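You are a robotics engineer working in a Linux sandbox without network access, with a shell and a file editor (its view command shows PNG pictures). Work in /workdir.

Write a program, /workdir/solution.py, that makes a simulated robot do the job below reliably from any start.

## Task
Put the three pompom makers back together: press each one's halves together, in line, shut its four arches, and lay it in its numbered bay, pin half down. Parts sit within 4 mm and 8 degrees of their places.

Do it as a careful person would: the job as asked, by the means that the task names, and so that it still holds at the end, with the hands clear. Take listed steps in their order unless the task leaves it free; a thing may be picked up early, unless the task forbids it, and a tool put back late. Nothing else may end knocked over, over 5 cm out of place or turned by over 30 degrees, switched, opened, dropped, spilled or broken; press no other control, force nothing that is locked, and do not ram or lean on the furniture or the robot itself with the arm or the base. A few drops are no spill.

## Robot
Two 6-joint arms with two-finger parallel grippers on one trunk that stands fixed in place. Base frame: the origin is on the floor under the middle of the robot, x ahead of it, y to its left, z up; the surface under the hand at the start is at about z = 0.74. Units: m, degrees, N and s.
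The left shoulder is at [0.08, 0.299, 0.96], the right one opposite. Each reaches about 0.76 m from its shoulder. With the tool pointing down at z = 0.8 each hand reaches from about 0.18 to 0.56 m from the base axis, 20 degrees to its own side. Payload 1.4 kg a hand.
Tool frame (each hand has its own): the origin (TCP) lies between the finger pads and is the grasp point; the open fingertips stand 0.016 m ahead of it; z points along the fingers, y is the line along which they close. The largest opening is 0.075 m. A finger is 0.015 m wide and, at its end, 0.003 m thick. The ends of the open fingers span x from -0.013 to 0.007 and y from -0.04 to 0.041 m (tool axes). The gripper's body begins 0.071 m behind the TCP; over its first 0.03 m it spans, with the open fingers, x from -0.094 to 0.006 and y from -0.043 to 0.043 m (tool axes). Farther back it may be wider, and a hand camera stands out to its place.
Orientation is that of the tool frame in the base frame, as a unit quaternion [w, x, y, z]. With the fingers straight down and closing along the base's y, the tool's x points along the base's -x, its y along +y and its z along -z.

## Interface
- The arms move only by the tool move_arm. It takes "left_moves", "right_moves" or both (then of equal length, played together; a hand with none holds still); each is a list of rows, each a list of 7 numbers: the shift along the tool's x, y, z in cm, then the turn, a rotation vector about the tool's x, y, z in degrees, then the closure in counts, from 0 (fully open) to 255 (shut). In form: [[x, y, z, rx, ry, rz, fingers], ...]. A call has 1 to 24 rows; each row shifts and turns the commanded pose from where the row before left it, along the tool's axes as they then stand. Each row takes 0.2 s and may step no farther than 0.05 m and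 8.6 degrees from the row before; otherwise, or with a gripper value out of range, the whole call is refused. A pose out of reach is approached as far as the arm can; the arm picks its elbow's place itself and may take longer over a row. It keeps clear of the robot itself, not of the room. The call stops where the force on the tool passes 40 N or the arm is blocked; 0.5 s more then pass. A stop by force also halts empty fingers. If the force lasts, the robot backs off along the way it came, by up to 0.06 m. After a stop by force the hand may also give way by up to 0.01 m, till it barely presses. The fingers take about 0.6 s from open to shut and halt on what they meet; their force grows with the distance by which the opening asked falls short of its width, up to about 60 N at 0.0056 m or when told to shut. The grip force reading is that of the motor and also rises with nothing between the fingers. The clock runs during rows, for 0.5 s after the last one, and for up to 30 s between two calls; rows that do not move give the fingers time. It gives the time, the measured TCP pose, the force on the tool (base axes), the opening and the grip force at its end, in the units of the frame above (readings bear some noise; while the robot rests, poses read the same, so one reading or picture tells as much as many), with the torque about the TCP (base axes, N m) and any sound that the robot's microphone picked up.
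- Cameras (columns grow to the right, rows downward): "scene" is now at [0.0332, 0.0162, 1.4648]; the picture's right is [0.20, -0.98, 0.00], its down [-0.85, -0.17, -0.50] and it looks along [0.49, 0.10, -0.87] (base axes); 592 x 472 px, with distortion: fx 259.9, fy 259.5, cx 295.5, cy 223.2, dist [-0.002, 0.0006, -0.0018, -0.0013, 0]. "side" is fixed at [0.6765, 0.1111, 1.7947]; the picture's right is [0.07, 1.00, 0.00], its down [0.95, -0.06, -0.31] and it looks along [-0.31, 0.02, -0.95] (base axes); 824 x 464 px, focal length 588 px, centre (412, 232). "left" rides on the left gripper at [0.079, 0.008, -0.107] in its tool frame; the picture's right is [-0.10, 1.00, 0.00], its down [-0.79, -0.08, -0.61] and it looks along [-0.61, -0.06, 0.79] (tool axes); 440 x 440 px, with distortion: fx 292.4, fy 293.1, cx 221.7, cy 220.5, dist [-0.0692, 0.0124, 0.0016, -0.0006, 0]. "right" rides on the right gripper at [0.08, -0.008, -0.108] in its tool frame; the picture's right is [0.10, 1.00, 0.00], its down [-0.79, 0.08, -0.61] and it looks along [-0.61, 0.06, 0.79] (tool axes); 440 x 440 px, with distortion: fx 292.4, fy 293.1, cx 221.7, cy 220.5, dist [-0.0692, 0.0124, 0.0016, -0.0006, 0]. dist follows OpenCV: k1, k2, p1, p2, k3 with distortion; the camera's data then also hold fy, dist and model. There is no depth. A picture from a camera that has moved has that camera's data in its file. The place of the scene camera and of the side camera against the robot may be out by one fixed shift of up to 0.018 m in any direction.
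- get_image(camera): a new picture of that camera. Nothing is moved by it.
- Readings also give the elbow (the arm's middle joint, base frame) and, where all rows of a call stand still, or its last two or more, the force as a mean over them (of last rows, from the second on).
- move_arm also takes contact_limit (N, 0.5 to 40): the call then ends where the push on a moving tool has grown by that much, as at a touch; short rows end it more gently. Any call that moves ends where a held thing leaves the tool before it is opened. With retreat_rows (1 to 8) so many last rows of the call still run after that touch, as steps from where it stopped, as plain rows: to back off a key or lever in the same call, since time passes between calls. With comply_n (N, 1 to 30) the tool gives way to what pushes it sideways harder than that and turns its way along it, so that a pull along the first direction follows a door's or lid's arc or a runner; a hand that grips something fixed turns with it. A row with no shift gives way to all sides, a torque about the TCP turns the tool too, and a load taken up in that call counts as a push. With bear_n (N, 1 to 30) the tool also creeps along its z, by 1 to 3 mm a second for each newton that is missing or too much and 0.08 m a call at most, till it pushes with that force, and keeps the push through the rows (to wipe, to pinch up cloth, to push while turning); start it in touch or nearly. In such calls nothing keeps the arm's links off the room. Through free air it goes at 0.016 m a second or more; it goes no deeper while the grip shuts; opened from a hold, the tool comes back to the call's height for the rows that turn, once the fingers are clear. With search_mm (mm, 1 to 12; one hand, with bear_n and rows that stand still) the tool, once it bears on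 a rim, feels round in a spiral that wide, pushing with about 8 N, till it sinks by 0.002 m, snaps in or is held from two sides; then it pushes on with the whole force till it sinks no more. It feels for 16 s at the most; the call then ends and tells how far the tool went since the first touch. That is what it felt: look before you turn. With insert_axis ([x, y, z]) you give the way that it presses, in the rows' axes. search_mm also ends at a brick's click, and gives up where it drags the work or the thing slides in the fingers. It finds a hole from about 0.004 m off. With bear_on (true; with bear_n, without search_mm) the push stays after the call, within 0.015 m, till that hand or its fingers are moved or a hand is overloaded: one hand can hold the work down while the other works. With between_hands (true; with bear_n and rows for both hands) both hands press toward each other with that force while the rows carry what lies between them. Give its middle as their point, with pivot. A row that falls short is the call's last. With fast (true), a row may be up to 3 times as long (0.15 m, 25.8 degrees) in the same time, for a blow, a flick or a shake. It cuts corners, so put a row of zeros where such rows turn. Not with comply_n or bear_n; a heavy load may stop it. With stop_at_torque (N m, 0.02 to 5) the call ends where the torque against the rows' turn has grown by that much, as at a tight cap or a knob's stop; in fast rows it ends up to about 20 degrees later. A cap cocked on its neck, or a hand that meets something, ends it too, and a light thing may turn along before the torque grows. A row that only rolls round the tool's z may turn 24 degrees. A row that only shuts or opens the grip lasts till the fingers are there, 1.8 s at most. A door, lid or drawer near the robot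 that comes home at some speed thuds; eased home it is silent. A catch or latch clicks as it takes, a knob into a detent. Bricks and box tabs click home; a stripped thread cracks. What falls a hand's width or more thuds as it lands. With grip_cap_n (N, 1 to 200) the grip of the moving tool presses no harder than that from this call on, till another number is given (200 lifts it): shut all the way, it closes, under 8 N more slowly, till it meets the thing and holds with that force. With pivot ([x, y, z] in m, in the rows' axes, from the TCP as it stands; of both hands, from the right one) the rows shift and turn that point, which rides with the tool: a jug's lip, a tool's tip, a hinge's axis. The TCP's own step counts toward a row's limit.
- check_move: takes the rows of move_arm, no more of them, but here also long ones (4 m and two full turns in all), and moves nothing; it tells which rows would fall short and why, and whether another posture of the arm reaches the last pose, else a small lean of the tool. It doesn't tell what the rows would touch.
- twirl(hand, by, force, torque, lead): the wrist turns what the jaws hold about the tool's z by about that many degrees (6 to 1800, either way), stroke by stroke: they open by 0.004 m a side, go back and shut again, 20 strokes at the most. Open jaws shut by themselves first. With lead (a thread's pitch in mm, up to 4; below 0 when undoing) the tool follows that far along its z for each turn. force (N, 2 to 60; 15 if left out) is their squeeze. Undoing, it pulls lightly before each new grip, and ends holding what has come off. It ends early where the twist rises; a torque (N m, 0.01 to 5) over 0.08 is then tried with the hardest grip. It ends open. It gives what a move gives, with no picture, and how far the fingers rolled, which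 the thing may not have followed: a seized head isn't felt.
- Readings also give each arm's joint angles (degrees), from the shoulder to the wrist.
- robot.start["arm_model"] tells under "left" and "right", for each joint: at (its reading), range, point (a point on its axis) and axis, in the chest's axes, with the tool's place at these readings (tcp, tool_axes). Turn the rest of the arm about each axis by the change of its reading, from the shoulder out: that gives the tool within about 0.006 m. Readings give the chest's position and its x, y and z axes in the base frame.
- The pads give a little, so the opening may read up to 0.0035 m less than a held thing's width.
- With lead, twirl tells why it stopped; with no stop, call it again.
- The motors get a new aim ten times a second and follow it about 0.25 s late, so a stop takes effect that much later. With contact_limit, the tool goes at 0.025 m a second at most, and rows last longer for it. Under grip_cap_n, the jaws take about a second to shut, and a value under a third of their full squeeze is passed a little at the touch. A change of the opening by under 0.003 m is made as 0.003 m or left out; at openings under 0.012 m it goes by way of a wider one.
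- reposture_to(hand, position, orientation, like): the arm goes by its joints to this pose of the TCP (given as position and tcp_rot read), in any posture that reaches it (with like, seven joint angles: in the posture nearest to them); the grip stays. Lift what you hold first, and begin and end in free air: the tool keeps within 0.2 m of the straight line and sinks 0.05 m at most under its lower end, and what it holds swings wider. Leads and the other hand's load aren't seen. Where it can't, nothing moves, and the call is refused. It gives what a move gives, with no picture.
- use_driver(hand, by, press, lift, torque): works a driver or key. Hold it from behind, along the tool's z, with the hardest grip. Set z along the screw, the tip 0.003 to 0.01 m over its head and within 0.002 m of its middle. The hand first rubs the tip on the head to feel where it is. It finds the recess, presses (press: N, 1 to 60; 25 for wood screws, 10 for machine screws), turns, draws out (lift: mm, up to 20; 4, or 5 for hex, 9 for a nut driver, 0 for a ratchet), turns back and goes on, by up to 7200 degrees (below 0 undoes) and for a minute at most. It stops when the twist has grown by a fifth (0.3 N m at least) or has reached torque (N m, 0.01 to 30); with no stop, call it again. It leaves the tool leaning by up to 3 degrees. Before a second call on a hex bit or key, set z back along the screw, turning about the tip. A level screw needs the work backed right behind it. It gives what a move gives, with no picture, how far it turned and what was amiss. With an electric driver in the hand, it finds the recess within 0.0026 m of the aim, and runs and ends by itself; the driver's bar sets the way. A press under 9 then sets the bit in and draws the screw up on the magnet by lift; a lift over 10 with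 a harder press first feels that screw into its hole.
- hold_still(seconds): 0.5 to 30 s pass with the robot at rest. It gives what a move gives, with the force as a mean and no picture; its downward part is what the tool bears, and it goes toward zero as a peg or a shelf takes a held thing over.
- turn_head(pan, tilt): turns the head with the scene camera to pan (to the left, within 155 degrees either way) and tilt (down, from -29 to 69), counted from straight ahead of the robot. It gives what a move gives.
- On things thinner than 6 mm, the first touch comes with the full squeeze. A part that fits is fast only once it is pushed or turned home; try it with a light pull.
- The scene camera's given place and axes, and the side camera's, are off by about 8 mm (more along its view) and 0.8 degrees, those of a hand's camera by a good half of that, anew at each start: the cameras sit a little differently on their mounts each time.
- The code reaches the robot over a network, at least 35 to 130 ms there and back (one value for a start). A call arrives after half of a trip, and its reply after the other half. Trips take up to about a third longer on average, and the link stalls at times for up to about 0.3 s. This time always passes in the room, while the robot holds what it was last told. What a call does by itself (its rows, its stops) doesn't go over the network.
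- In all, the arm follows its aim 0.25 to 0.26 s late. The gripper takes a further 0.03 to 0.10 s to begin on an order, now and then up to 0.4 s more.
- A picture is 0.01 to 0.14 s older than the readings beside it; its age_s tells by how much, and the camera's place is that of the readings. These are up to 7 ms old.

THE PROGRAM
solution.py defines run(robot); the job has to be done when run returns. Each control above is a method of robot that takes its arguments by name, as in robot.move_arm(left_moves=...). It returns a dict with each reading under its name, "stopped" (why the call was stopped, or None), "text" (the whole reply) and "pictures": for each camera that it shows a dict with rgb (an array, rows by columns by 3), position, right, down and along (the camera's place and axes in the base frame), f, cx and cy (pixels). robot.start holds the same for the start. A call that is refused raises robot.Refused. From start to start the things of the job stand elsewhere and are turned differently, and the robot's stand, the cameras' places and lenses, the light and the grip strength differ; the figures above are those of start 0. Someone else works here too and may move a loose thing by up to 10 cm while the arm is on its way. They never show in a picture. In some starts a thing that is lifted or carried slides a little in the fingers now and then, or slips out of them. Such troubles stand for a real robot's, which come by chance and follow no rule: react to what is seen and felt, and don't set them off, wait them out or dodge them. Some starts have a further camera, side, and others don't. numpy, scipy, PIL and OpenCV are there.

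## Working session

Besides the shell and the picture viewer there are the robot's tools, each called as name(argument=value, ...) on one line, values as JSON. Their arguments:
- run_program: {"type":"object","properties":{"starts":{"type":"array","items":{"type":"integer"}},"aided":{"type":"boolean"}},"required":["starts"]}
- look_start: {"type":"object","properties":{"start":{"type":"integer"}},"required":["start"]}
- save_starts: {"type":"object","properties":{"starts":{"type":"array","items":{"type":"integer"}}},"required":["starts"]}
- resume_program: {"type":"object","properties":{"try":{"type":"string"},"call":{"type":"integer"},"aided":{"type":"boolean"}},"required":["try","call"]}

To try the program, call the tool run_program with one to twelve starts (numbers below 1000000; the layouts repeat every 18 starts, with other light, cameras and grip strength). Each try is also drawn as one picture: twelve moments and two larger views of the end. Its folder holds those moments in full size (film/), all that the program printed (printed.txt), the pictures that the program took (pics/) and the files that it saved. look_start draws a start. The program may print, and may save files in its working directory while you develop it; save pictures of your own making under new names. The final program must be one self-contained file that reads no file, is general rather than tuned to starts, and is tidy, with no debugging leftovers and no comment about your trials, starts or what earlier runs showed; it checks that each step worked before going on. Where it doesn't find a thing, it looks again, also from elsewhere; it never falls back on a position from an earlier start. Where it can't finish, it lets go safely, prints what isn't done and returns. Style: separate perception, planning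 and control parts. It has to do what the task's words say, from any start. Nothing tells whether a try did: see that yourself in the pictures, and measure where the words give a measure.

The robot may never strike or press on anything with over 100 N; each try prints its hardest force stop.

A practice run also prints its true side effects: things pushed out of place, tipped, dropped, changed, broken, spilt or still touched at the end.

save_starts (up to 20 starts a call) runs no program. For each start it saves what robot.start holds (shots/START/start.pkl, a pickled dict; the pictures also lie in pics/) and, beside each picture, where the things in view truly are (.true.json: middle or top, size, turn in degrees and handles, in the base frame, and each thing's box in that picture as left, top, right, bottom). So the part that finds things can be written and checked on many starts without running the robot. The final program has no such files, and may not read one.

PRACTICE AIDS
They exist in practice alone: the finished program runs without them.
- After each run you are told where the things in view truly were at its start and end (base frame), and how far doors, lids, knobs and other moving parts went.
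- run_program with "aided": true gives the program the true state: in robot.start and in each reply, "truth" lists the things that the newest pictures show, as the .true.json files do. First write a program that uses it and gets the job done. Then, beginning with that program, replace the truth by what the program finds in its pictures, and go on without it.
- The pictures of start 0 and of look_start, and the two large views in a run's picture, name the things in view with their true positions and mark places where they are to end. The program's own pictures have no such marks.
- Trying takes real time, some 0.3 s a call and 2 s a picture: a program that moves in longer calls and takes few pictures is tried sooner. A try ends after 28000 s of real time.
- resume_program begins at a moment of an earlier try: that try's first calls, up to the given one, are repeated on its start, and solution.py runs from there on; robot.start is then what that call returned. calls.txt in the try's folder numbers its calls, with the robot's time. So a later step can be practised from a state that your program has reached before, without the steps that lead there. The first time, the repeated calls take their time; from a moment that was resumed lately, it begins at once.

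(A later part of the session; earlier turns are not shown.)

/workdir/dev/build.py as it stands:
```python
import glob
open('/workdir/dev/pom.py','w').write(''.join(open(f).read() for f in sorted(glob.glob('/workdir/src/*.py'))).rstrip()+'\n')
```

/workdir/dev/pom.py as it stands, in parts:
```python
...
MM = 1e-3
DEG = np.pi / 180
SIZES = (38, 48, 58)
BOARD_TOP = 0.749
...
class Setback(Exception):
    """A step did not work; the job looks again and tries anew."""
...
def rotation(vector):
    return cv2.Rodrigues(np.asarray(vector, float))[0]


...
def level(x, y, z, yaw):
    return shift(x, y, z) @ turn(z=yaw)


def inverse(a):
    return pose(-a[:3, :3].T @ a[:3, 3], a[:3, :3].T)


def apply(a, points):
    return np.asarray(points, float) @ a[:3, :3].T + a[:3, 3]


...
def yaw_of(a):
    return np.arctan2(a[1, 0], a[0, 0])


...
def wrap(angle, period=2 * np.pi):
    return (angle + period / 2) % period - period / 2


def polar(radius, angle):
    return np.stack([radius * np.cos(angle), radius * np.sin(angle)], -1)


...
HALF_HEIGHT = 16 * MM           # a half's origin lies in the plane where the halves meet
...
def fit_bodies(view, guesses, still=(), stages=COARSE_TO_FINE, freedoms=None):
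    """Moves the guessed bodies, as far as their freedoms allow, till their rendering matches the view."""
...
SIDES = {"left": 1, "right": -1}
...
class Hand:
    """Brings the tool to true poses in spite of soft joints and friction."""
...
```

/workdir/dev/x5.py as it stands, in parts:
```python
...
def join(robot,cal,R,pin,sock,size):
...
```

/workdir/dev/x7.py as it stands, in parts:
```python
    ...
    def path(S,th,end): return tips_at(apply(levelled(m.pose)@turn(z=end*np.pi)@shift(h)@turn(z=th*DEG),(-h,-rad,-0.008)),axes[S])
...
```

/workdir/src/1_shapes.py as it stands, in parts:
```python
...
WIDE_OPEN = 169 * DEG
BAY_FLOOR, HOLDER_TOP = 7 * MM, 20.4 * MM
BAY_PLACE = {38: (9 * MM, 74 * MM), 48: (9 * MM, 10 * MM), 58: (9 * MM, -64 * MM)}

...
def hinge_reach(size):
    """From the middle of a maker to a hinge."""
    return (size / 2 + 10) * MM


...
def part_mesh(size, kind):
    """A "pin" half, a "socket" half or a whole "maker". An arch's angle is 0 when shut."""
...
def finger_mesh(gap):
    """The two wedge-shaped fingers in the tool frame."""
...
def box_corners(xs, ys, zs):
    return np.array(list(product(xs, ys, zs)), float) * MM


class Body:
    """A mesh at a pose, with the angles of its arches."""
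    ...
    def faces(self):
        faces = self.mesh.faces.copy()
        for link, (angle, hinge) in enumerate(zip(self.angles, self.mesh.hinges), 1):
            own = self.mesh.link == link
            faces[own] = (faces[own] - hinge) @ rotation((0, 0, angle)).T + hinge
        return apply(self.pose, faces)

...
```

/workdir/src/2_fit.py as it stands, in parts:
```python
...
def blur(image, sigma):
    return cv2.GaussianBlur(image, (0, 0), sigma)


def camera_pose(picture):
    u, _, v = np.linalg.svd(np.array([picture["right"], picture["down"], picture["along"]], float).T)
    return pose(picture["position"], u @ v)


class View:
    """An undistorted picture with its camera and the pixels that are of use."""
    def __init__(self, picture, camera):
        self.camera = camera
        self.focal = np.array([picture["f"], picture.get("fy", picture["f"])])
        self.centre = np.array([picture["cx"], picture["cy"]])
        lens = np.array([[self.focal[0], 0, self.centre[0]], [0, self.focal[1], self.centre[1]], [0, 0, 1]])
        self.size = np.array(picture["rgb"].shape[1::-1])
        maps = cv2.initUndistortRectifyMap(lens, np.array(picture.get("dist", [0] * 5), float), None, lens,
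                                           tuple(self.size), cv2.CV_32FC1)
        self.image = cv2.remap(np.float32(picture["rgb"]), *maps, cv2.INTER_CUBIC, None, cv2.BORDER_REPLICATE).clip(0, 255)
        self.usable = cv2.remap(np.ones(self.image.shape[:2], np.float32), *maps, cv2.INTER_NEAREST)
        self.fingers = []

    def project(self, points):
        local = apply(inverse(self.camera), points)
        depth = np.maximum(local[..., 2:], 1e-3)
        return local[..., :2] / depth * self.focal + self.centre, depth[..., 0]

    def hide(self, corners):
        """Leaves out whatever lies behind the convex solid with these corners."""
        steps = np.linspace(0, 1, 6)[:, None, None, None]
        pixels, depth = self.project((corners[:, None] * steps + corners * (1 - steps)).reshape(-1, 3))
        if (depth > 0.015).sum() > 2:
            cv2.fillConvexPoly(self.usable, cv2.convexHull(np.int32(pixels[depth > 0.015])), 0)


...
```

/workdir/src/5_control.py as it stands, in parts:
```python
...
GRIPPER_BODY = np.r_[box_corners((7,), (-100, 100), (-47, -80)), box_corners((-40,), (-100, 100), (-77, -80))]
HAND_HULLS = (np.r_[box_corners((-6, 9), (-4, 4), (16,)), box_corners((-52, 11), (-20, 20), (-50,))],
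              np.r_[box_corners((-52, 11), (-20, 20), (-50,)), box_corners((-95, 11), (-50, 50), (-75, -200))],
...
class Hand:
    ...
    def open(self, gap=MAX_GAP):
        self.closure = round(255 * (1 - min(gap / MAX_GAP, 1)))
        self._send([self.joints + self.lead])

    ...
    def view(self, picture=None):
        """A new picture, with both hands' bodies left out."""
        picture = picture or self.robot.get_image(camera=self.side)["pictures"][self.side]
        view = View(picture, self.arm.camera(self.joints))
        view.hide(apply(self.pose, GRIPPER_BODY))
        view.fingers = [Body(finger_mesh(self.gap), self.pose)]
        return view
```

View /workdir/tmp/m.png

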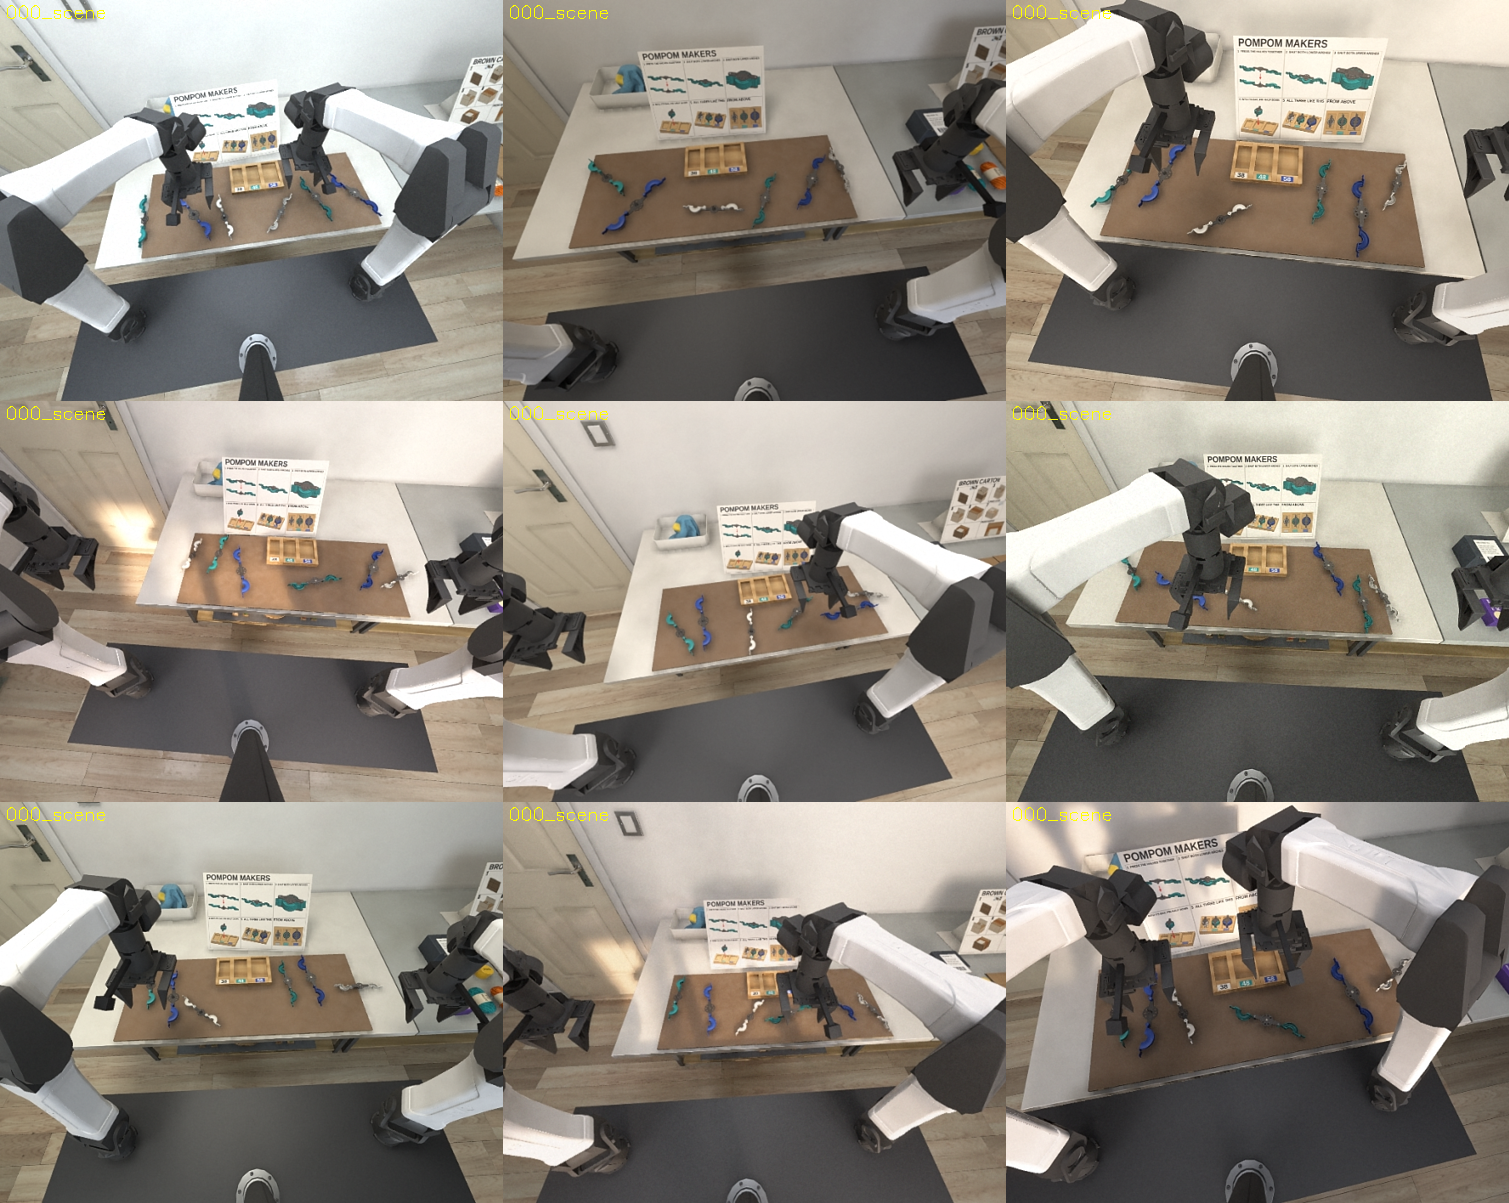

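```bash
cd /workdir; export OMP_NUM_THREADS=1; cp src/3_find.py tmp/3_find_old.py; cat > src/3_find.py <<'E'


# =============================================================================================
# Perception: finding things by their colour and outline
# =============================================================================================

CELL = 2 * MM
YAW_STEP = 5 * DEG
ARCH_COLOUR = {38: "white", 48: "teal", 58: "blue"}


def ramp(values, start, end):
    return np.clip((values - start) / (end - start), 0, 1).astype(np.float32)


def rectangle(x, y, half_x, half_y):
    return np.array([[[x - half_x, y - half_y], [x + half_x, y - half_y], [x + half_x, y + half_y], [x - half_x, y + half_y]]])


def stencil(outlines, yaw, reach):
    """The area of these flat polygons, turned by yaw, on a grid of cells around their origin."""
    cells = int(reach / CELL)
    mask = np.zeros((2 * cells + 1, 2 * cells + 1), np.uint8)
    for outline in (outlines @ rotation((0, 0, yaw))[:2, :2].T / CELL + cells)[..., ::-1]:
        cv2.fillConvexPoly(mask, np.int32(outline * 16), 1, shift=4)
    return mask


def contrast_kernel(mask):
    """Mean inside the mask's edge less the mean in a band around it."""
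    away, within = (cv2.distanceTransform(area, cv2.DIST_L2, 3) for area in (1 - mask, mask))
    inside, band = (within > 0) & (within < 12), (away > 1.5) & (away < 6)
    return np.float32(inside / inside.sum() - band / band.sum())


def response(evidence, kernel):
    return cv2.filter2D(evidence, -1, kernel, borderType=cv2.BORDER_CONSTANT)


def peaks(score, count):
    score = score.copy()
    for _ in range(count):
        cell = np.unravel_index(np.argmax(score), score.shape)
        yield float(score[cell]), cell
        cv2.circle(score, (int(cell[1]), int(cell[0])), int(0.025 / CELL), -9, -1)


@lru_cache(None)
def part_kernels(size):
    """Kernels for the hub at each yaw and for an arch, about its hinge, at each direction."""
    mesh = part_mesh(size, "pin")
    upward = np.cross(mesh.faces[:, 1] - mesh.faces[:, 0], mesh.faces[:, 2] - mesh.faces[:, 0])[:, 2] > 1e-10
    hub, arch = mesh.faces[upward & (mesh.link == 0), :, :2], mesh.faces[upward & (mesh.link == 1), :, :2] - mesh.hinges[0, :2]
    reach = hinge_reach(size)
    return ([contrast_kernel(stencil(hub, yaw, reach + 0.02)) for yaw in np.arange(0, np.pi, YAW_STEP)],
            [contrast_kernel(stencil(arch, yaw, 2 * reach + 0.025)) for yaw in np.arange(0, 2 * np.pi, YAW_STEP)])


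def grid(low, high, height):
    xs, ys = (np.arange(a, b, CELL) for a, b in zip(low, high))
    return np.stack(np.meshgrid(xs, ys, [height], indexing="ij"), -1)[:, :, 0]


def laid_flat(view, points):
    """Greenness, blueness and lightness at a grid of points, and how sharply each is seen (0 for not at all)."""
    pixels, depth = view.project(points)
    pixels = np.float32(pixels.clip(-9, 9999))
    softened = blur(view.image, max(0.3, 0.4 * CELL * view.focal[0] / max(np.median(depth), 0.3)))
    log = np.log(cv2.remap(softened, pixels, None, cv2.INTER_LINEAR) + 8)
    seen = np.uint8(cv2.remap(view.usable * view.clear_of_fingers, pixels, None, cv2.INTER_NEAREST) * (depth > 0.02))
    sharpness = ramp(cv2.distanceTransform(seen, cv2.DIST_L2, 3), 1, 20) * np.maximum(depth, 0.02) ** -3.0
    return np.dstack([log[..., 1] - log[..., 0], log[..., 2] - log[..., 1], log.mean(2)]), np.float32(sharpness)


def on_board(board, points, margin=0.0):
    return (np.abs(apply(inverse(board), points)[..., :2]) < BOARD_HALF - margin).all(-1)


def find_board(view):
    """Score and pose of the brown work board."""
    points = grid((0.1, -0.85), (0.9, 0.85), BOARD_TOP)
    traits, sharpness = laid_flat(view, points)
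    redness = -traits[..., 0] - traits[..., 1]
    brown = ramp(redness, *np.percentile(redness[sharpness > 0], (30, 90))) * (sharpness > 0)
    found = []
    for yaw in np.arange(-10, 11, 2) * DEG:
        (score, cell), = peaks(response(brown, contrast_kernel(stencil(rectangle(0, 0, *BOARD_HALF), yaw, 0.49))), 1)
        found.append((score, level(*points[cell], yaw)))
    return max(found, key=lambda entry: entry[0])


class TopView:
    """Views laid flat at the height of the parts and merged, as evidence for each colour."""

    def __init__(self, views, board, height=BOARD_TOP + 0.012):
        self.points = grid(board[:2, 3] - BOARD_HALF - 0.14, board[:2, 3] + BOARD_HALF + 0.14, height)
        self.colours, total = dict.fromkeys(("white", "teal", "blue", "grey", "wood"), 0), 0
        for view in views:
            traits, sharpness = laid_flat(view, self.points)
            inside = (sharpness > 0) & on_board(board, self.points, 0.02)
            if inside.sum() > 500:
                for name, evidence in self._classify(traits, inside).items():
                    self.colours[name] = self.colours[name] + evidence * sharpness ** 2
                total = total + sharpness ** 2
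        if np.isscalar(total):
            raise Setback("the board is not in view")
        self.colours = {name: evidence / (total + 1e-6) for name, evidence in self.colours.items()}

    @staticmethod
    def _classify(traits, inside):
        """Colours are judged against the bare board around them, so the light does not matter."""
        usual = np.median(traits[inside], 0)
        bare = np.float32(inside & (np.abs(traits - usual) < (0.11, 0.11, 0.7)).all(2))
        around = (blur(traits * bare[..., None], 12) + 0.02 * usual) / (blur(bare, 12) + 0.02)[..., None]
        green, blue, light = np.moveaxis(traits - around, 2, 0)
        colours = {"blue": ramp(blue, 0.35, 0.7), "wood": ramp(-blue, 0.05, 0.18)}
        colours["teal"] = ramp(green, 0.4, 0.75) * (1 - colours["blue"])
        plain = ramp(green + blue, 0.12, 0.32) * (1 - colours["blue"]) * (1 - colours["teal"])
        return colours | {"white": plain * ramp(light, -0.05, 0.3), "grey": plain * ramp(light, 0.3, 0.05)}

    def find_parts(self, size, count, openings=(WIDE_OPEN,)):
        """The best places for a half or a maker: (score, x, y, yaw, arch angles)."""
        hubs, arches = part_kernels(size)
        margin = int(hinge_reach(size) / CELL) + 2
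        arches = [np.pad(response(self.colours[ARCH_COLOUR[size]], kernel), margin) for kernel in arches]
        rows, columns = self.points.shape[:2]

        def swings(index, end, cells=np.s_[:, :]):
            row, column = np.rint(polar(hinge_reach(size) / CELL, index * YAW_STEP + end * np.pi)).astype(int) + margin
            directions = np.rint(index + (np.array(openings) + end * np.pi) / YAW_STEP).astype(int) % len(arches)
            return np.array([arches[d][row:row + rows, column:column + columns][cells] for d in directions])

        scores = []
        for index, kernel in enumerate(hubs):
            hub, arms = response(self.colours["grey"], kernel), swings(index, 0).max(0) + swings(index, 1).max(0)
            scores.append((hub + arms + np.minimum(hub, arms)) / 4)
        found = []
        for score, cell in peaks(np.max(scores, 0), count):
            index = int(np.argmax([layer[cell] for layer in scores]))
            angles = [openings[np.argmax(swings(index, end, cell))] for end in (0, 1)]
            found.append((score, *self.points[cell][:2], index * YAW_STEP, angles))
        return found

    def find_holder(self):
        """Score and pose of the holder, by its wood and its three labels."""
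        shapes = [("wood", rectangle(0, 0, *HOLDER_HALF), 1 / 2)]
        shapes += [(ARCH_COLOUR[size], rectangle(-0.0565, BAY_PLACE[size][1], 0.009, 0.018), 1 / 6) for size in SIZES]
        found = []
        for yaw in np.arange(-60 * DEG, 61 * DEG, YAW_STEP):
            (score, cell), = peaks(sum(weight * response(self.colours[colour], contrast_kernel(stencil(outline, yaw, 0.145)))
                                       for colour, outline, weight in shapes), 1)
            found.append((score, level(*self.points[cell][:2], BOARD_TOP, yaw)))
        return max(found, key=lambda entry: entry[0])
E
python - <<'E'
import re
p='/workdir/src/1_shapes.py'; s=open(p).read()
s=s.replace("BAY_FLOOR, HOLDER_TOP = 7 * MM, 20.4 * MM\n","BOARD_HALF, HOLDER_HALF = np.array([180, 440]) * MM, np.array([69, 107]) * MM\nBAY_FLOOR, HOLDER_TOP = 7 * MM, 20.4 * MM\n")
open(p,'w').write(s)
p='/workdir/src/2_fit.py'; s=open(p).read()
s=s.replace("        self.fingers = []\n","        self.fingers, self.clear_of_fingers = [], np.ones_like(self.usable)\n")
s=s.replace('''    def hide(self, corners):
        """Leaves out whatever lies behind the convex solid with these corners."""''','''    def hide(self, corners, mask=None):
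        """Leaves out whatever lies behind the convex solid with these corners."""''')
s=s.replace("cv2.fillConvexPoly(self.usable, cv2.convexHull","cv2.fillConvexPoly(self.usable if mask is None else mask, cv2.convexHull")
open(p,'w').write(s)
p='/workdir/src/5_control.py'; s=open(p).read()
s=s.replace("        view.fingers = [Body(finger_mesh(self.gap), self.pose)]\n","""        view.fingers = [Body(finger_mesh(self.gap), self.pose)]
        for side in (1, -1):
            view.hide(apply(self.pose, (FINGER_HULL + (0, self.gap / 2, 0)) * (1, side, 1)), view.clear_of_fingers)
""")
s=s.replace("HAND_HULLS =","FINGER_HULL = np.r_[box_corners((-5.5, 8.5), (0, 2.5), (16,)), box_corners((-52, 11), (0, 19), (-50,))]\nHAND_HULLS =")
open(p,'w').write(s)
E
python dev/build.py
cat > dev/tr.py <<'E'
import json,numpy as np
def truth(s):
    T={}
    for k in (s%18,s%18+18):
      for c in ('scene','side','left','right'):
        try:
            for t in json.load(open(f'/workdir/shots/{k}/pics/000_{c}.true.json'))['things']: T[(t['name'],tuple(t.get('size',())))]=t
        except FileNotFoundError: pass
    out={}
    for (k,sz),t in T.items():
        if 'half' in k: out[(int(round(sz[0]*1000-31)),k.split()[0])]=(*t['centre'][:2],np.radians(t['yaw']))
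        if k=='work board': out['board']=t['centre'][:2]
        if k=='maker holder': out['holder']=(*t['centre'][:2],np.radians(t['yaw']+90))
    if 'board' not in out: out['board']=[out['holder'][0]-0.094,round((out['holder'][1]-0.02)/0.05)*0.05+0.02]
    return out
E
cat > tmp/t2.py <<'E'
import sys; sys.path.insert(0,'dev')
from x3 import *
for s in range(36):
    st=pickle.load(open(f'shots/{s}/start.pkl','rb')); T=truth(s); t0=time.time()
    pic=st['pictures']['scene']; sc,b=find_board(View(pic,camera_pose(pic)))
    print(s,round(sc,2),((b[:2,3]-T['board'])*1e3).round(),round(yaw_of(b)/DEG),round(time.time()-t0,2),'holder-board',((np.array(T['holder'][:2])-T['board'])*1e3).round(),round(T['holder'][2]/DEG))
E
python tmp/t2.py
```

```text
0 0.55 [0. 0.] 0 0.29 holder-board [94. -3.] 0
1 0.56 [-18. -10.] 2 0.26 holder-board [94. -3.] 0
2 0.56 [-2. 22.] 0 0.25 holder-board [94. -3.] 0
3 0.7 [-8.  0.] 0 0.25 holder-board [94. -3.] 0
4 0.51 [8. 0.] 0 0.25 holder-board [94. -3.] 0
5 0.64 [18.  8.] 0 0.26 holder-board [94. -3.] 0Traceback (most recent call last):
  File "/workdir/tmp/t2.py", line 6, in <module>
    print(s,round(sc,2),((b[:2,3]-T['board'])*1e3).round(),round(yaw_of(b)/DEG),round(time.time()-t0,2),'holder-board',((np.array(T['holder'][:2])-T['board'])*1e3).round(),round(T['holder'][2]/DEG))
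                                                                                                                                  ~^^^^^^^^^^
KeyError: 'holder'
```

```bash
cd /workdir; export OMP_NUM_THREADS=1; sed -i "s/^    if 'board' not in out.*/&\n    if 'holder' not in out: out['holder']=(out['board'][0]+0.094,out['board'][1]-0.003,0)/" dev/tr.py; python tmp/t2.py | awk '{printf "%s | ", $0; if (NR%2==0) print ""}' | sed 's/holder-board \[94. -3.\] 0//g'
```

```text
0 0.55 [0. 0.] 0 0.27  | 1 0.56 [-18. -10.] 2 0.27  | 
2 0.56 [-2. 22.] 0 0.26  | 3 0.7 [-8.  0.] 0 0.26  | 
4 0.51 [8. 0.] 0 0.26  | 5 0.64 [18.  8.] 0 0.26  | 
6 0.61 [-2. -8.] 0 0.26  | 7 0.5 [-6. 14.] 0 0.26  | Traceback (most recent call last):
  File "/workdir/tmp/t2.py", line 4, in <module>
    st=pickle.load(open(f'shots/{s}/start.pkl','rb')); T=truth(s); t0=time.time()
                                                         ~~~~~^^^
  File "/workdir/dev/tr.py", line 14, in truth
    if 'board' not in out: out['board']=[out['holder'][0]-0.094,round((out['holder'][1]-0.02)/0.05)*0.05+0.02]
                                         ~~~^^^^^^^^^^
KeyError: 'holder'
```

```bash
cd /workdir; export OMP_NUM_THREADS=1; python - <<'E'
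import json
for k in (8,26):
  for c in ('scene','side','left','right'):
    try: print(k,c,sorted(set(t['name'] for t in json.load(open(f'/workdir/shots/{k}/pics/000_{c}.true.json'))['things'] if 'arch' not in t['name'])))
    except Exception as e: print(e)
E
sed -i "s/^    if 'board' not in out.*/    if 'board' not in out and 'holder' not in out: out['board']=[0.536,-0.13]\n&/" dev/tr.py; python tmp/t2.py | awk '{printf "%s | ", $0; if (NR%3==0) print ""}' | sed 's/holder-board \[94. -3.\] 0//g'
```

```text
8 scene ['pin half', 'socket half']
8 side ['pin half', 'socket half']
8 left ['pin half', 'socket half']
8 right ['pin half', 'socket half']
26 scene ['pin half', 'socket half']
26 side ['pin half', 'socket half']
26 left ['pin half', 'socket half']
26 right ['pin half', 'socket half']
0 0.55 [0. 0.] 0 0.33  | 1 0.56 [-18. -10.] 2 0.29  | 2 0.56 [-2. 22.] 0 0.27  | 
3 0.7 [-8.  0.] 0 0.29  | 4 0.51 [8. 0.] 0 0.27  | 5 0.64 [18.  8.] 0 0.27  | 
6 0.61 [-2. -8.] 0 0.26  | 7 0.5 [-6. 14.] 0 0.25  | 8 0.53 [-10.  22.] 0 0.27  | 
9 0.59 [-96.  92.] 0 0.29  | 10 0.61 [16. 10.] 0 0.28  | 11 0.72 [-24. -10.] 0 0.29  | 
12 0.59 [12. 22.] 0 0.3  | 13 0.62 [18.  6.] 2 0.26  | 14 0.55 [  8. -10.] 0 0.26  | 
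15 0.7 [-2.  8.] 0 0.25  | 16 0.5 [ -4. -18.] 0 0.26  | 17 0.35 [26. 26.] 0 0.24  | 
18 0.36 [-6. -6.] 2 0.26  | 19 0.6 [16. 10.] 0 0.28  | 20 0.46 [ 10. -18.] 0 0.25  | 
21 0.48 [ 6. -8.] 0 0.25  | 22 0.65 [-2. 14.] 0 0.25  | 23 0.48 [2. 6.] 0 0.26  | 
24 0.64 [10.  4.] 0 0.25  | 25 0.67 [  0. -20.] 0 0.26  | 26 0.63 [ 2. -8.] 0 0.25  | 
27 0.5 [-108.  122.] 0 0.26  | 28 0.53 [12.  4.] 0 0.26  | 29 0.68 [-12.   0.] 0 0.27  | 
30 0.36 [ 8. 12.] 0 0.26  | 31 0.53 [2. 2.] 0 0.26  | 32 0.57 [2. 8.] 0 0.25  | 
33 0.54 [12. -2.] 0 0.25  | 34 0.52 [-12.  16.] 0 0.26  | 35 0.68 [-14.   0.] 0 0.26  | 
```

```bash
cd /workdir; export OMP_NUM_THREADS=1; sed -i "s/out\['board'\]=\[0.536,-0.13\]/out['board']=[0.536,-0.13] if s%18==8 else [0.436,-0.03]/" dev/tr.py
cat > tmp/t3.py <<'E'
import sys; sys.path.insert(0,'dev')
from x3 import *
class Rb: pass
rows=[]
for s in range(int(sys.argv[1]),36,2):
    rb=Rb(); rb.start=st=pickle.load(open(f'shots/{s}/start.pkl','rb')); T=truth(s)
    pic=st['pictures']['scene']; sc,b=find_board(View(pic,camera_pose(pic)))
    for side in SIDES:
        h=Hand(rb,side); v=h.view(st['pictures'][side]); t0=time.time()
        try: tv=TopView([v],b)
        except Setback: continue
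        _,sharp=laid_flat(v,tv.points)
        def vis(x,y,yaw,r):
            p=np.array([x,y])+np.outer(np.linspace(-r,r,9),polar(1,yaw)); c=np.rint((p-tv.points[0,0,:2])/CELL).astype(int)
            c=np.clip(c,0,np.array(sharp.shape)-1)
            return (sharp[c[:,0],c[:,1]]>0).mean()
        out=[]
        hx,hy,_=T['holder']
        if min(vis(hx-0.05,hy,np.pi/2,0.1),vis(hx+0.05,hy,np.pi/2,0.1))>0.7:
            sc,p=tv.find_holder(); out.append(f"H {sc:.2f} {np.hypot(p[0,3]-hx,p[1,3]-hy)*1e3:.0f}mm {yaw_of(p)/DEG:.0f}d")
        for size in SIZES:
            kinds=[k for k in ('pin','socket') if vis(*T[size,k],3*hinge_reach(size))>0.75]
            if not kinds: continue
            c=tv.find_parts(size,4)
            good=lambda f,k: np.hypot(f[1]-T[size,k][0],f[2]-T[size,k][1])<0.06 and abs(wrap(f[3]-T[size,k][2],np.pi))<16*DEG
            false=max([f[0] for f in c if not any(good(f,k) for k in ('pin','socket'))]+[0])
            for k in kinds:
                m=[f for f in c if good(f,k)]
                out.append(f"{size}{k[0]} {m[0][0] if m else -1:.2f}/{false:.2f}"+('' if m and m[0][0]>false else ' !!!'))
        if out: print(s,side[0],' | '.join(out),f'{time.time()-t0:.1f}s',flush=True)
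E
python tmp/t3.py 0 > tmp/a.txt & python tmp/t3.py 1 > tmp/b.txt; wait; sort -n tmp/a.txt tmp/b.txt
```

```text
0 l 38p 0.44/0.25 | 48p 0.52/0.18 | 58p 0.59/0.17 3.5s
0 r 38p 0.36/0.25 | 48s 0.52/0.13 2.0s
1 l 38p 0.46/0.28 1.1s
1 r 38s 0.45/0.24 | 48s 0.53/0.13 2.1s
2 l 38p 0.47/0.23 | 48p 0.62/0.22 | 58p 0.61/0.18 3.0s
2 r H 0.40 23mm 0d | 38p 0.42/0.20 | 48s 0.44/0.15 2.7s
4 l 38p 0.46/0.30 | 48s 0.59/0.00 | 58p 0.63/0.17 3.0s
4 r H 0.24 40mm 0d | 48s 0.59/0.17 1.8s
5 l 38p 0.55/0.28 1.0s
5 r 38s 0.45/0.23 | 48s 0.51/0.14 | 58s 0.50/0.17 3.2s
6 l 38p 0.43/0.28 0.9s
6 r 38s 0.45/0.27 0.8s
7 l 38p 0.45/0.24 | 48p 0.44/0.21 2.0s
7 r H 0.33 13mm 0d | 48s 0.54/0.13 1.9s
9 l 38p 0.45/0.33 | 48p 0.48/0.22 | 48s 0.54/0.22 | 58p 0.48/0.18 3.0s
9 r 38s 0.30/0.31 !!! 0.9s
10 l 38p 0.48/0.34 | 48p 0.56/0.23 | 48s 0.50/0.23 | 58p 0.51/0.22 3.0s
10 r 38s 0.48/0.25 0.9s
11 r 38p 0.41/0.29 | 48s 0.60/0.15 2.0s
12 l 38p 0.50/0.40 0.9s
12 r 38s 0.42/0.32 | 48s 0.30/0.21 1.9s
13 r H 0.28 12mm -5d | 38p 0.44/0.26 | 48s 0.54/0.17 | 58p 0.43/0.20 | 58s 0.46/0.20 3.5s
14 l 38p 0.46/0.37 | 58p 0.56/0.19 1.8s
14 r 38s 0.37/0.32 0.9s
16 l 38p 0.51/0.25 | 58p 0.66/0.15 1.9s
16 r 38s 0.39/0.23 0.9s
17 r 38p 0.43/0.36 | 48s 0.45/0.14 2.0s
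18 l 38p 0.47/0.26 | 58p 0.50/0.14 1.8s
18 r 38p 0.36/0.25 | 48s 0.51/0.14 1.9s
19 l 38p 0.45/0.37 | 38s 0.43/0.37 | 48p 0.50/0.00 1.9s
19 r H 0.21 13mm 0d | 38p 0.39/0.34 | 38s 0.44/0.34 1.6s
20 l 38p 0.50/0.21 | 48p 0.58/0.23 | 58p 0.61/0.19 2.9s
20 r 38s 0.40/0.33 | 58s 0.49/0.13 1.9s
21 l 38p 0.42/0.23 | 48s 0.50/0.16 | 58p 0.36/0.17 2.9s
21 r 38p 0.41/0.26 | 48s 0.54/0.13 1.9s
22 l 38p 0.54/0.26 | 48p 0.55/0.00 | 58p 0.61/0.18 2.9s
22 r 38s 0.43/0.26 0.9s
23 l 38p 0.52/0.26 0.9s
23 r H 0.22 8mm -5d | 38p 0.40/0.20 1.7s
24 l 38p 0.43/0.26 0.9s
24 r 38s 0.42/0.26 0.9s
25 l 48p 0.62/0.16 1.2s
25 r H 0.28 9mm -5d | 48s 0.57/0.14 1.8s
27 l 38p 0.43/0.31 | 48p 0.56/0.22 | 48s 0.48/0.22 | 58p 0.56/0.17 2.9s
27 r 38s 0.39/0.26 0.9s
28 r H 0.27 4mm -10d | 38p 0.33/0.27 | 48s 0.46/0.15 | 58s 0.59/0.00 3.8s
29 l 38p 0.40/0.23 | 48p 0.56/0.19 | 58p 0.61/0.19 2.9s
29 r 58s 0.45/0.19 1.0s
30 r 38p 0.48/0.29 0.9s
31 l 38p 0.50/0.35 | 58p 0.42/0.15 1.9s
31 r H 0.21 9mm -5d | 38p 0.54/0.24 | 48s 0.57/0.19 2.7s
32 r 38s 0.39/0.25 0.9s
34 l 38p 0.50/0.43 | 58p 0.59/0.32 1.9s
34 r 38s 0.37/0.21 0.9s
35 r 48s 0.52/0.16 1.1s
```

```bash
cd /workdir; export OMP_NUM_THREADS=1; cat > tmp/t4.py <<'E'
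import sys; sys.path.insert(0,'dev')
from x3 import *
class Rb: pass
rows=[]
for s in (19,31,9,34):
    rb=Rb(); rb.start=st=pickle.load(open(f'shots/{s}/start.pkl','rb')); T=truth(s)
    pic=st['pictures']['scene']; sc,b=find_board(View(pic,camera_pose(pic)))
    vs=[Hand(rb,side).view(st['pictures'][side]) for side in SIDES]
    tv=TopView(vs,b); c=tv.colours
    ev=c['white'][...,None]*(255,255,255)+c['teal'][...,None]*(0,255,120)+c['blue'][...,None]*(30,60,255)+c['grey'][...,None]*(255,0,0)+c['wood'][...,None]*(200,160,0)
    num=0;den=0
    for v in vs:
        px,_=v.project(tv.points); _,sh=laid_flat(v,tv.points); num=num+cv2.remap(v.image,np.float32(px.clip(-9,9999)),None,cv2.INTER_LINEAR)*(sh**2)[...,None]; den=den+sh**2
    im=num/(den+1e-6)[...,None]
    rows.append(np.hstack([im[::-1,::-1],ev[::-1,::-1]])[30:-30])
    if 'holder' in T:
        for v in vs:
            tr,sh=laid_flat(v,tv.points); H=(np.abs(tv.points[...,:2]-T['holder'][:2])<(0.04,0.08)).all(2)&(sh>0); B=on_board(b,tv.points,0.03)&(sh>0)
            if H.sum()>500: print(s,np.median(tr[B],0),np.percentile(tr[H]-np.median(tr[B],0),(25,50,75),axis=0).T.round(2).tolist())
cv2.imwrite('tmp/m.png',np.uint8(np.vstack(rows).clip(0,255))[...,::-1])
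E
python tmp/t4.py
```

```text
19 [-0.18 -0.19  4.71] [[-0.04, -0.02, -0.01], [-0.17, -0.14, -0.12], [0.07, 0.19, 0.25]]
19 [-0.19 -0.19  4.78] [[-0.04, -0.03, -0.01], [-0.17, -0.14, -0.13], [0.01, 0.16, 0.24]]
31 [-0.2  -0.25  4.85] [[-0.04, -0.02, -0.01], [-0.16, -0.14, -0.13], [0.09, 0.19, 0.27]]
9 [-0.23 -0.22  4.56] [[-0.13, -0.08, -0.06], [-0.25, -0.2, -0.17], [-0.16, 0.1, 0.26]]
9 [-0.22 -0.2   4.63] [[-0.07, -0.02, 0.08], [-0.22, -0.15, 0.08], [-0.12, 0.19, 0.4]]
34 [-0.16 -0.18  4.77] [[-0.04, -0.03, -0.01], [-0.17, -0.15, -0.14], [0.11, 0.23, 0.31]]Traceback (most recent call last):
  File "/workdir/tmp/t4.py", line 20, in <module>
    cv2.imwrite('tmp/m.png',np.uint8(np.vstack(rows).clip(0,255))[...,::-1])
                                     ~~~~~~~~~^^^^^^
    return _nx.concatenate(arrs, 0, dtype=dtype, casting=casting)
           ~~~~~~~~~~~~~~~^^^^^^^^^^^^^^^^^^^^^^^^^^^^^^^^^^^^^^^
ValueError: all the input array dimensions except for the concatenation axis must match exactly, but along dimension 1, the array at index 0 has size 1162 and the array at index 2 has size 1160
```

View /workdir/tmp/m.png

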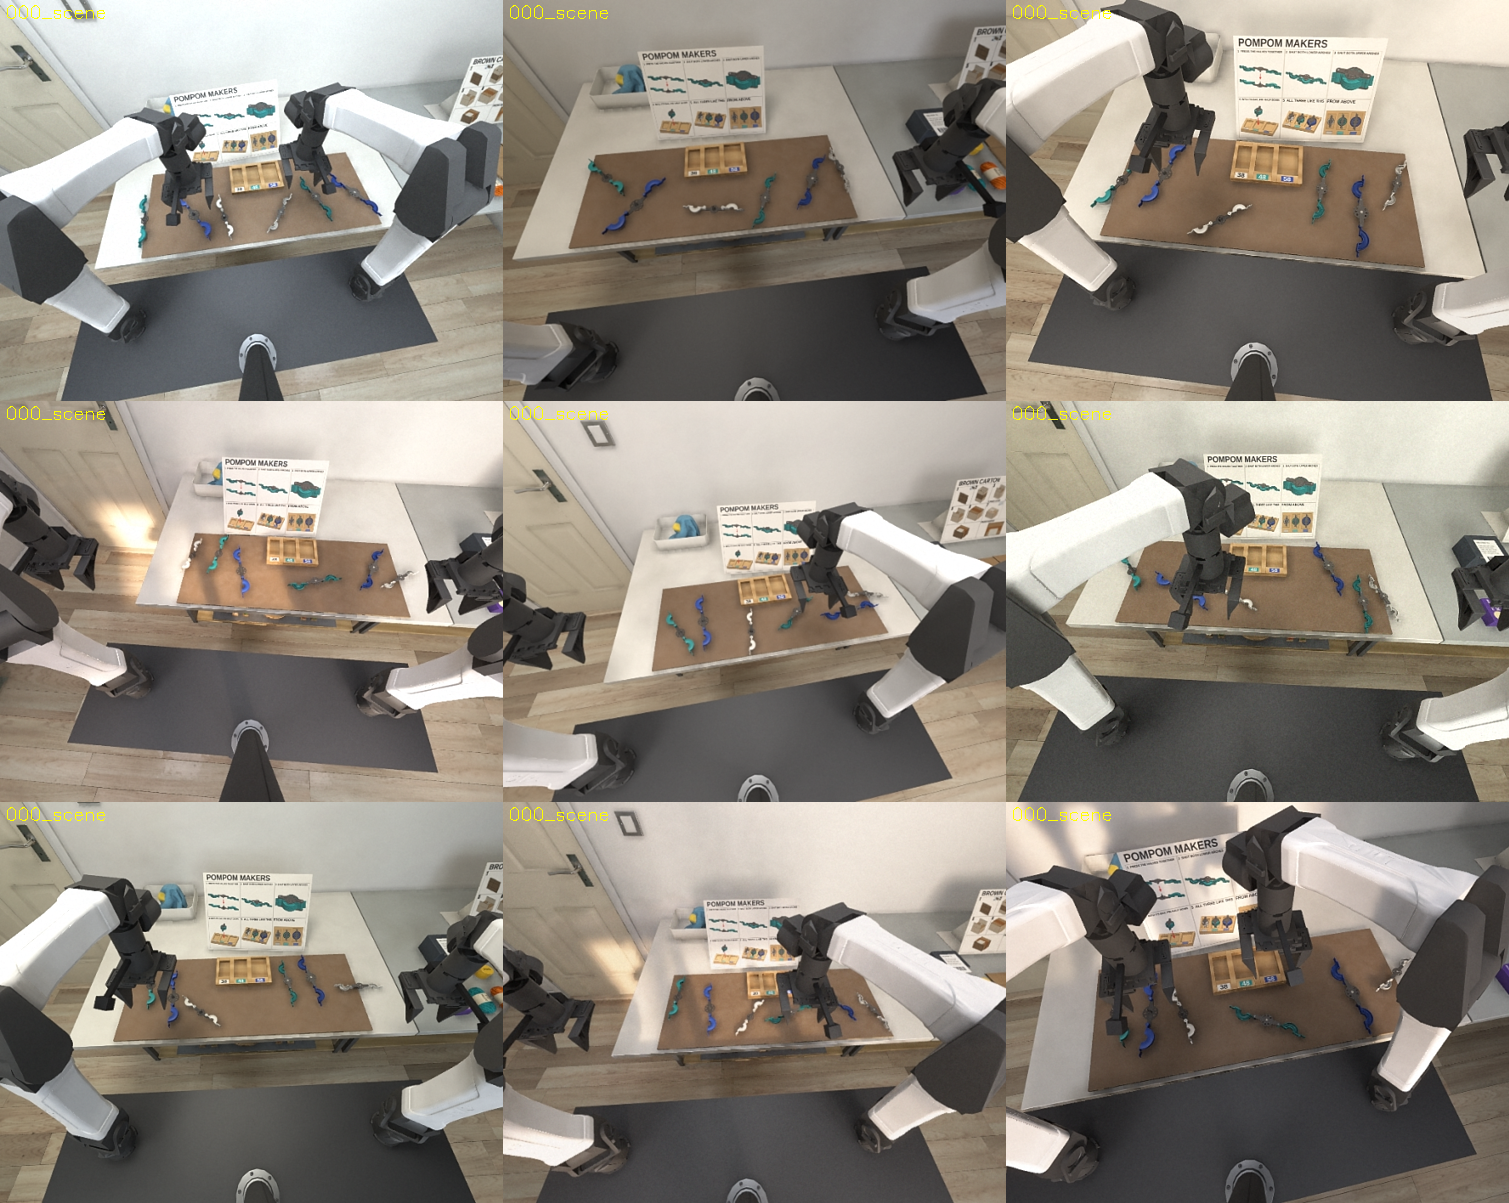

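```bash
cd /workdir; export OMP_NUM_THREADS=1; sed -i 's/"wood": ramp(-blue, 0.05, 0.18)}/"wood": ramp(usual[1] - traits[..., 1], 0.05, 0.14)}/; s/< (0.11, 0.11, 0.7)/< (0.1, 0.08, 0.7)/' src/3_find.py; python dev/build.py; sed -i 's/\[30:-30\])/[30:290,:1160])/' tmp/t4.py; python tmp/t4.py >/dev/null
```

```text
(no output)
```

View /workdir/tmp/m.png

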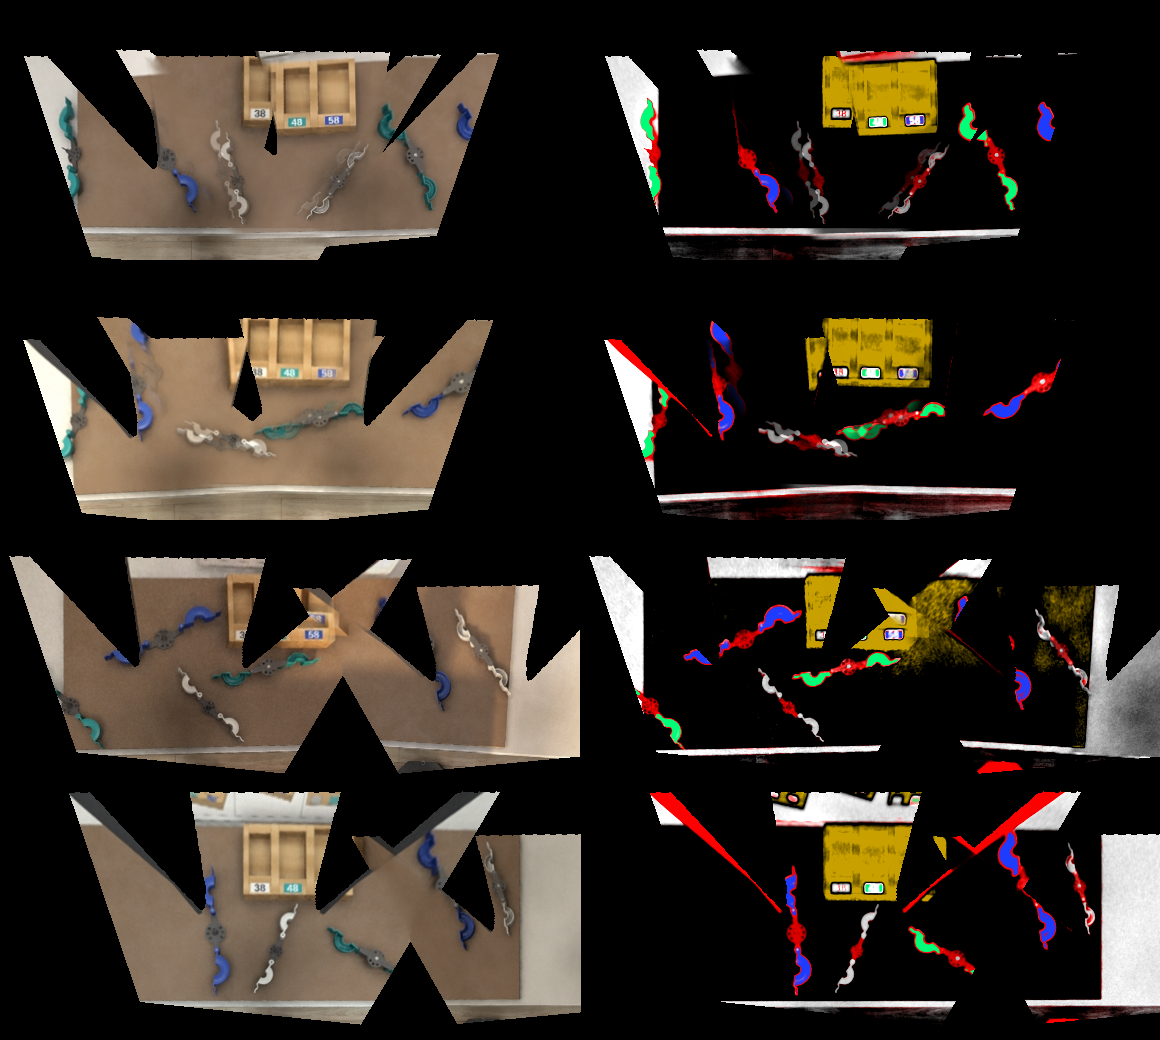

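```bash
cd /workdir; export OMP_NUM_THREADS=1; sed -i 's/evidence \* sharpness \*\* 2/evidence * sharpness ** 4/; s/total + sharpness \*\* 2/total + sharpness ** 4/' src/3_find.py; python dev/build.py
cat > tmp/t5.py <<'E'
import sys; sys.path.insert(0,'dev')
from x3 import *
class Rb: pass
for s in range(int(sys.argv[1]),36,2):
    rb=Rb(); rb.start=st=pickle.load(open(f'shots/{s}/start.pkl','rb')); T=truth(s)
    pic=st['pictures']['scene']; sc,b=find_board(View(pic,camera_pose(pic)))
    for side in SIDES:
        h=Hand(rb,side); v=h.view(st['pictures'][side]); t0=time.time()
        try: tv=TopView([v],b)
        except Setback: continue
        _,sharp=laid_flat(v,tv.points)
        def vis(x,y,yaw,r):
            p=np.array([x,y])+np.outer(np.linspace(-r,r,9),polar(1,yaw)); c=np.rint((p-tv.points[0,0,:2])/CELL).astype(int)
            c=np.clip(c,0,np.array(sharp.shape)-1)
            return (sharp[c[:,0],c[:,1]]>0).mean()
        for size in SIZES:
            kinds=[k for k in ('pin','socket') if vis(*T[size,k],3*hinge_reach(size))>0.75]
            if not kinds: continue
            good=lambda f,k: np.hypot(f[1]-T[size,k][0],f[2]-T[size,k][1])<0.06 and abs(wrap(f[3]-T[size,k][2],np.pi))<16*DEG
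            seen=set()
            for f in tv.find_parts(size,4 if size==38 else 2):
                lab=next((k for k in ('pin','socket') if good(f,k)),'none')
                if lab in seen and lab!='none': lab='dup'
                seen.add(lab)
                ag=[]; t0=time.time()
                for kind,z in (('pin',HALF_HEIGHT),('socket',0)):
                    g=Body(part_mesh(size,kind),level(f[1],f[2],BOARD_TOP+z,f[3]),f[4])
                    try:
                        fit,=fit_bodies(v,[g],stages=((2,5),(1,10)),freedoms=[np.r_[.01,.01,.01,.05,.05,.08,.04,.04]]); ag.append(fit.agreement)
                    except Setback: ag.append(0)
                print(size,lab,s,side[0],f'{f[0]:.2f} {ag[0]:.2f} {ag[1]:.2f} {time.time()-t0:.2f}',flush=True)
E
python tmp/t5.py 0 > tmp/a.txt & python tmp/t5.py 1 > tmp/b.txt; wait; cat tmp/a.txt tmp/b.txt > tmp/c.txt; python - <<'E'
import numpy as np
R=[l.split() for l in open('/workdir/tmp/c.txt')]
for size in ('38','48','58'):
    for lab in ('pin','socket','none','dup'):
        a=np.array([[float(x) for x in r[4:]] for r in R if r[0]==size and r[1]==lab])
        if not len(a): continue
        own=a[:,1] if lab=='pin' else a[:,2] if lab=='socket' else a[:,1:3].max(1)
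        d=(a[:,1]-a[:,2])*(1 if lab=='pin' else -1)
        print(size,lab,len(a),'score',np.percentile(a[:,0],(0,50,100)).round(2),'agr',np.percentile(own,(0,10,50,90,100)).round(2),'diff',np.percentile(d,(0,10,50)).round(2),'t',a[:,3].mean().round(2))
E
```

```text
38 pin 36 score [0.24 0.47 0.57] agr [0.91 0.95 0.97 0.98 0.98] diff [0.07 0.07 0.12] t 0.35
38 socket 19 score [0.31 0.42 0.51] agr [0.67 0.81 0.86 0.89 0.89] diff [0.01 0.06 0.09] t 0.33
38 none 138 score [0.18 0.25 0.43] agr [0.29 0.41 0.59 0.79 0.9 ] diff [-0.32 -0.12 -0.02] t 0.41
38 dup 3 score [0.18 0.18 0.2 ] agr [0.78 0.8  0.88 0.94 0.96] diff [-0.27 -0.23 -0.07] t 0.47
48 pin 13 score [0.32 0.57 0.63] agr [0.9  0.91 0.92 0.95 0.95] diff [0.1  0.1  0.14] t 0.32
48 socket 25 score [0.25 0.53 0.62] agr [0.84 0.86 0.89 0.92 0.93] diff [0.05 0.08 0.11] t 0.3
48 none 3 score [0.16 0.21 0.21] agr [0.51 0.54 0.66 0.8  0.84] diff [-0.01 -0.    0.03] t 0.51
48 dup 17 score [0.16 0.21 0.28] agr [0.5  0.6  0.89 0.92 0.94] diff [-0.3  -0.2   0.09] t 0.46
58 pin 16 score [0.37 0.6  0.67] agr [0.88 0.89 0.93 0.94 0.95] diff [0.06 0.07 0.09] t 0.32
58 socket 5 score [0.47 0.51 0.6 ] agr [0.86 0.87 0.89 0.92 0.93] diff [0.11 0.11 0.11] t 0.35
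58 none 3 score [0.17 0.23 0.32] agr [0.59 0.62 0.75 0.81 0.83] diff [-0.06 -0.03  0.1 ] t 0.44
58 dup 16 score [0.18 0.21 0.3 ] agr [0.75 0.88 0.92 0.94 0.95] diff [-0.23 -0.1  -0.08] t 0.49
```

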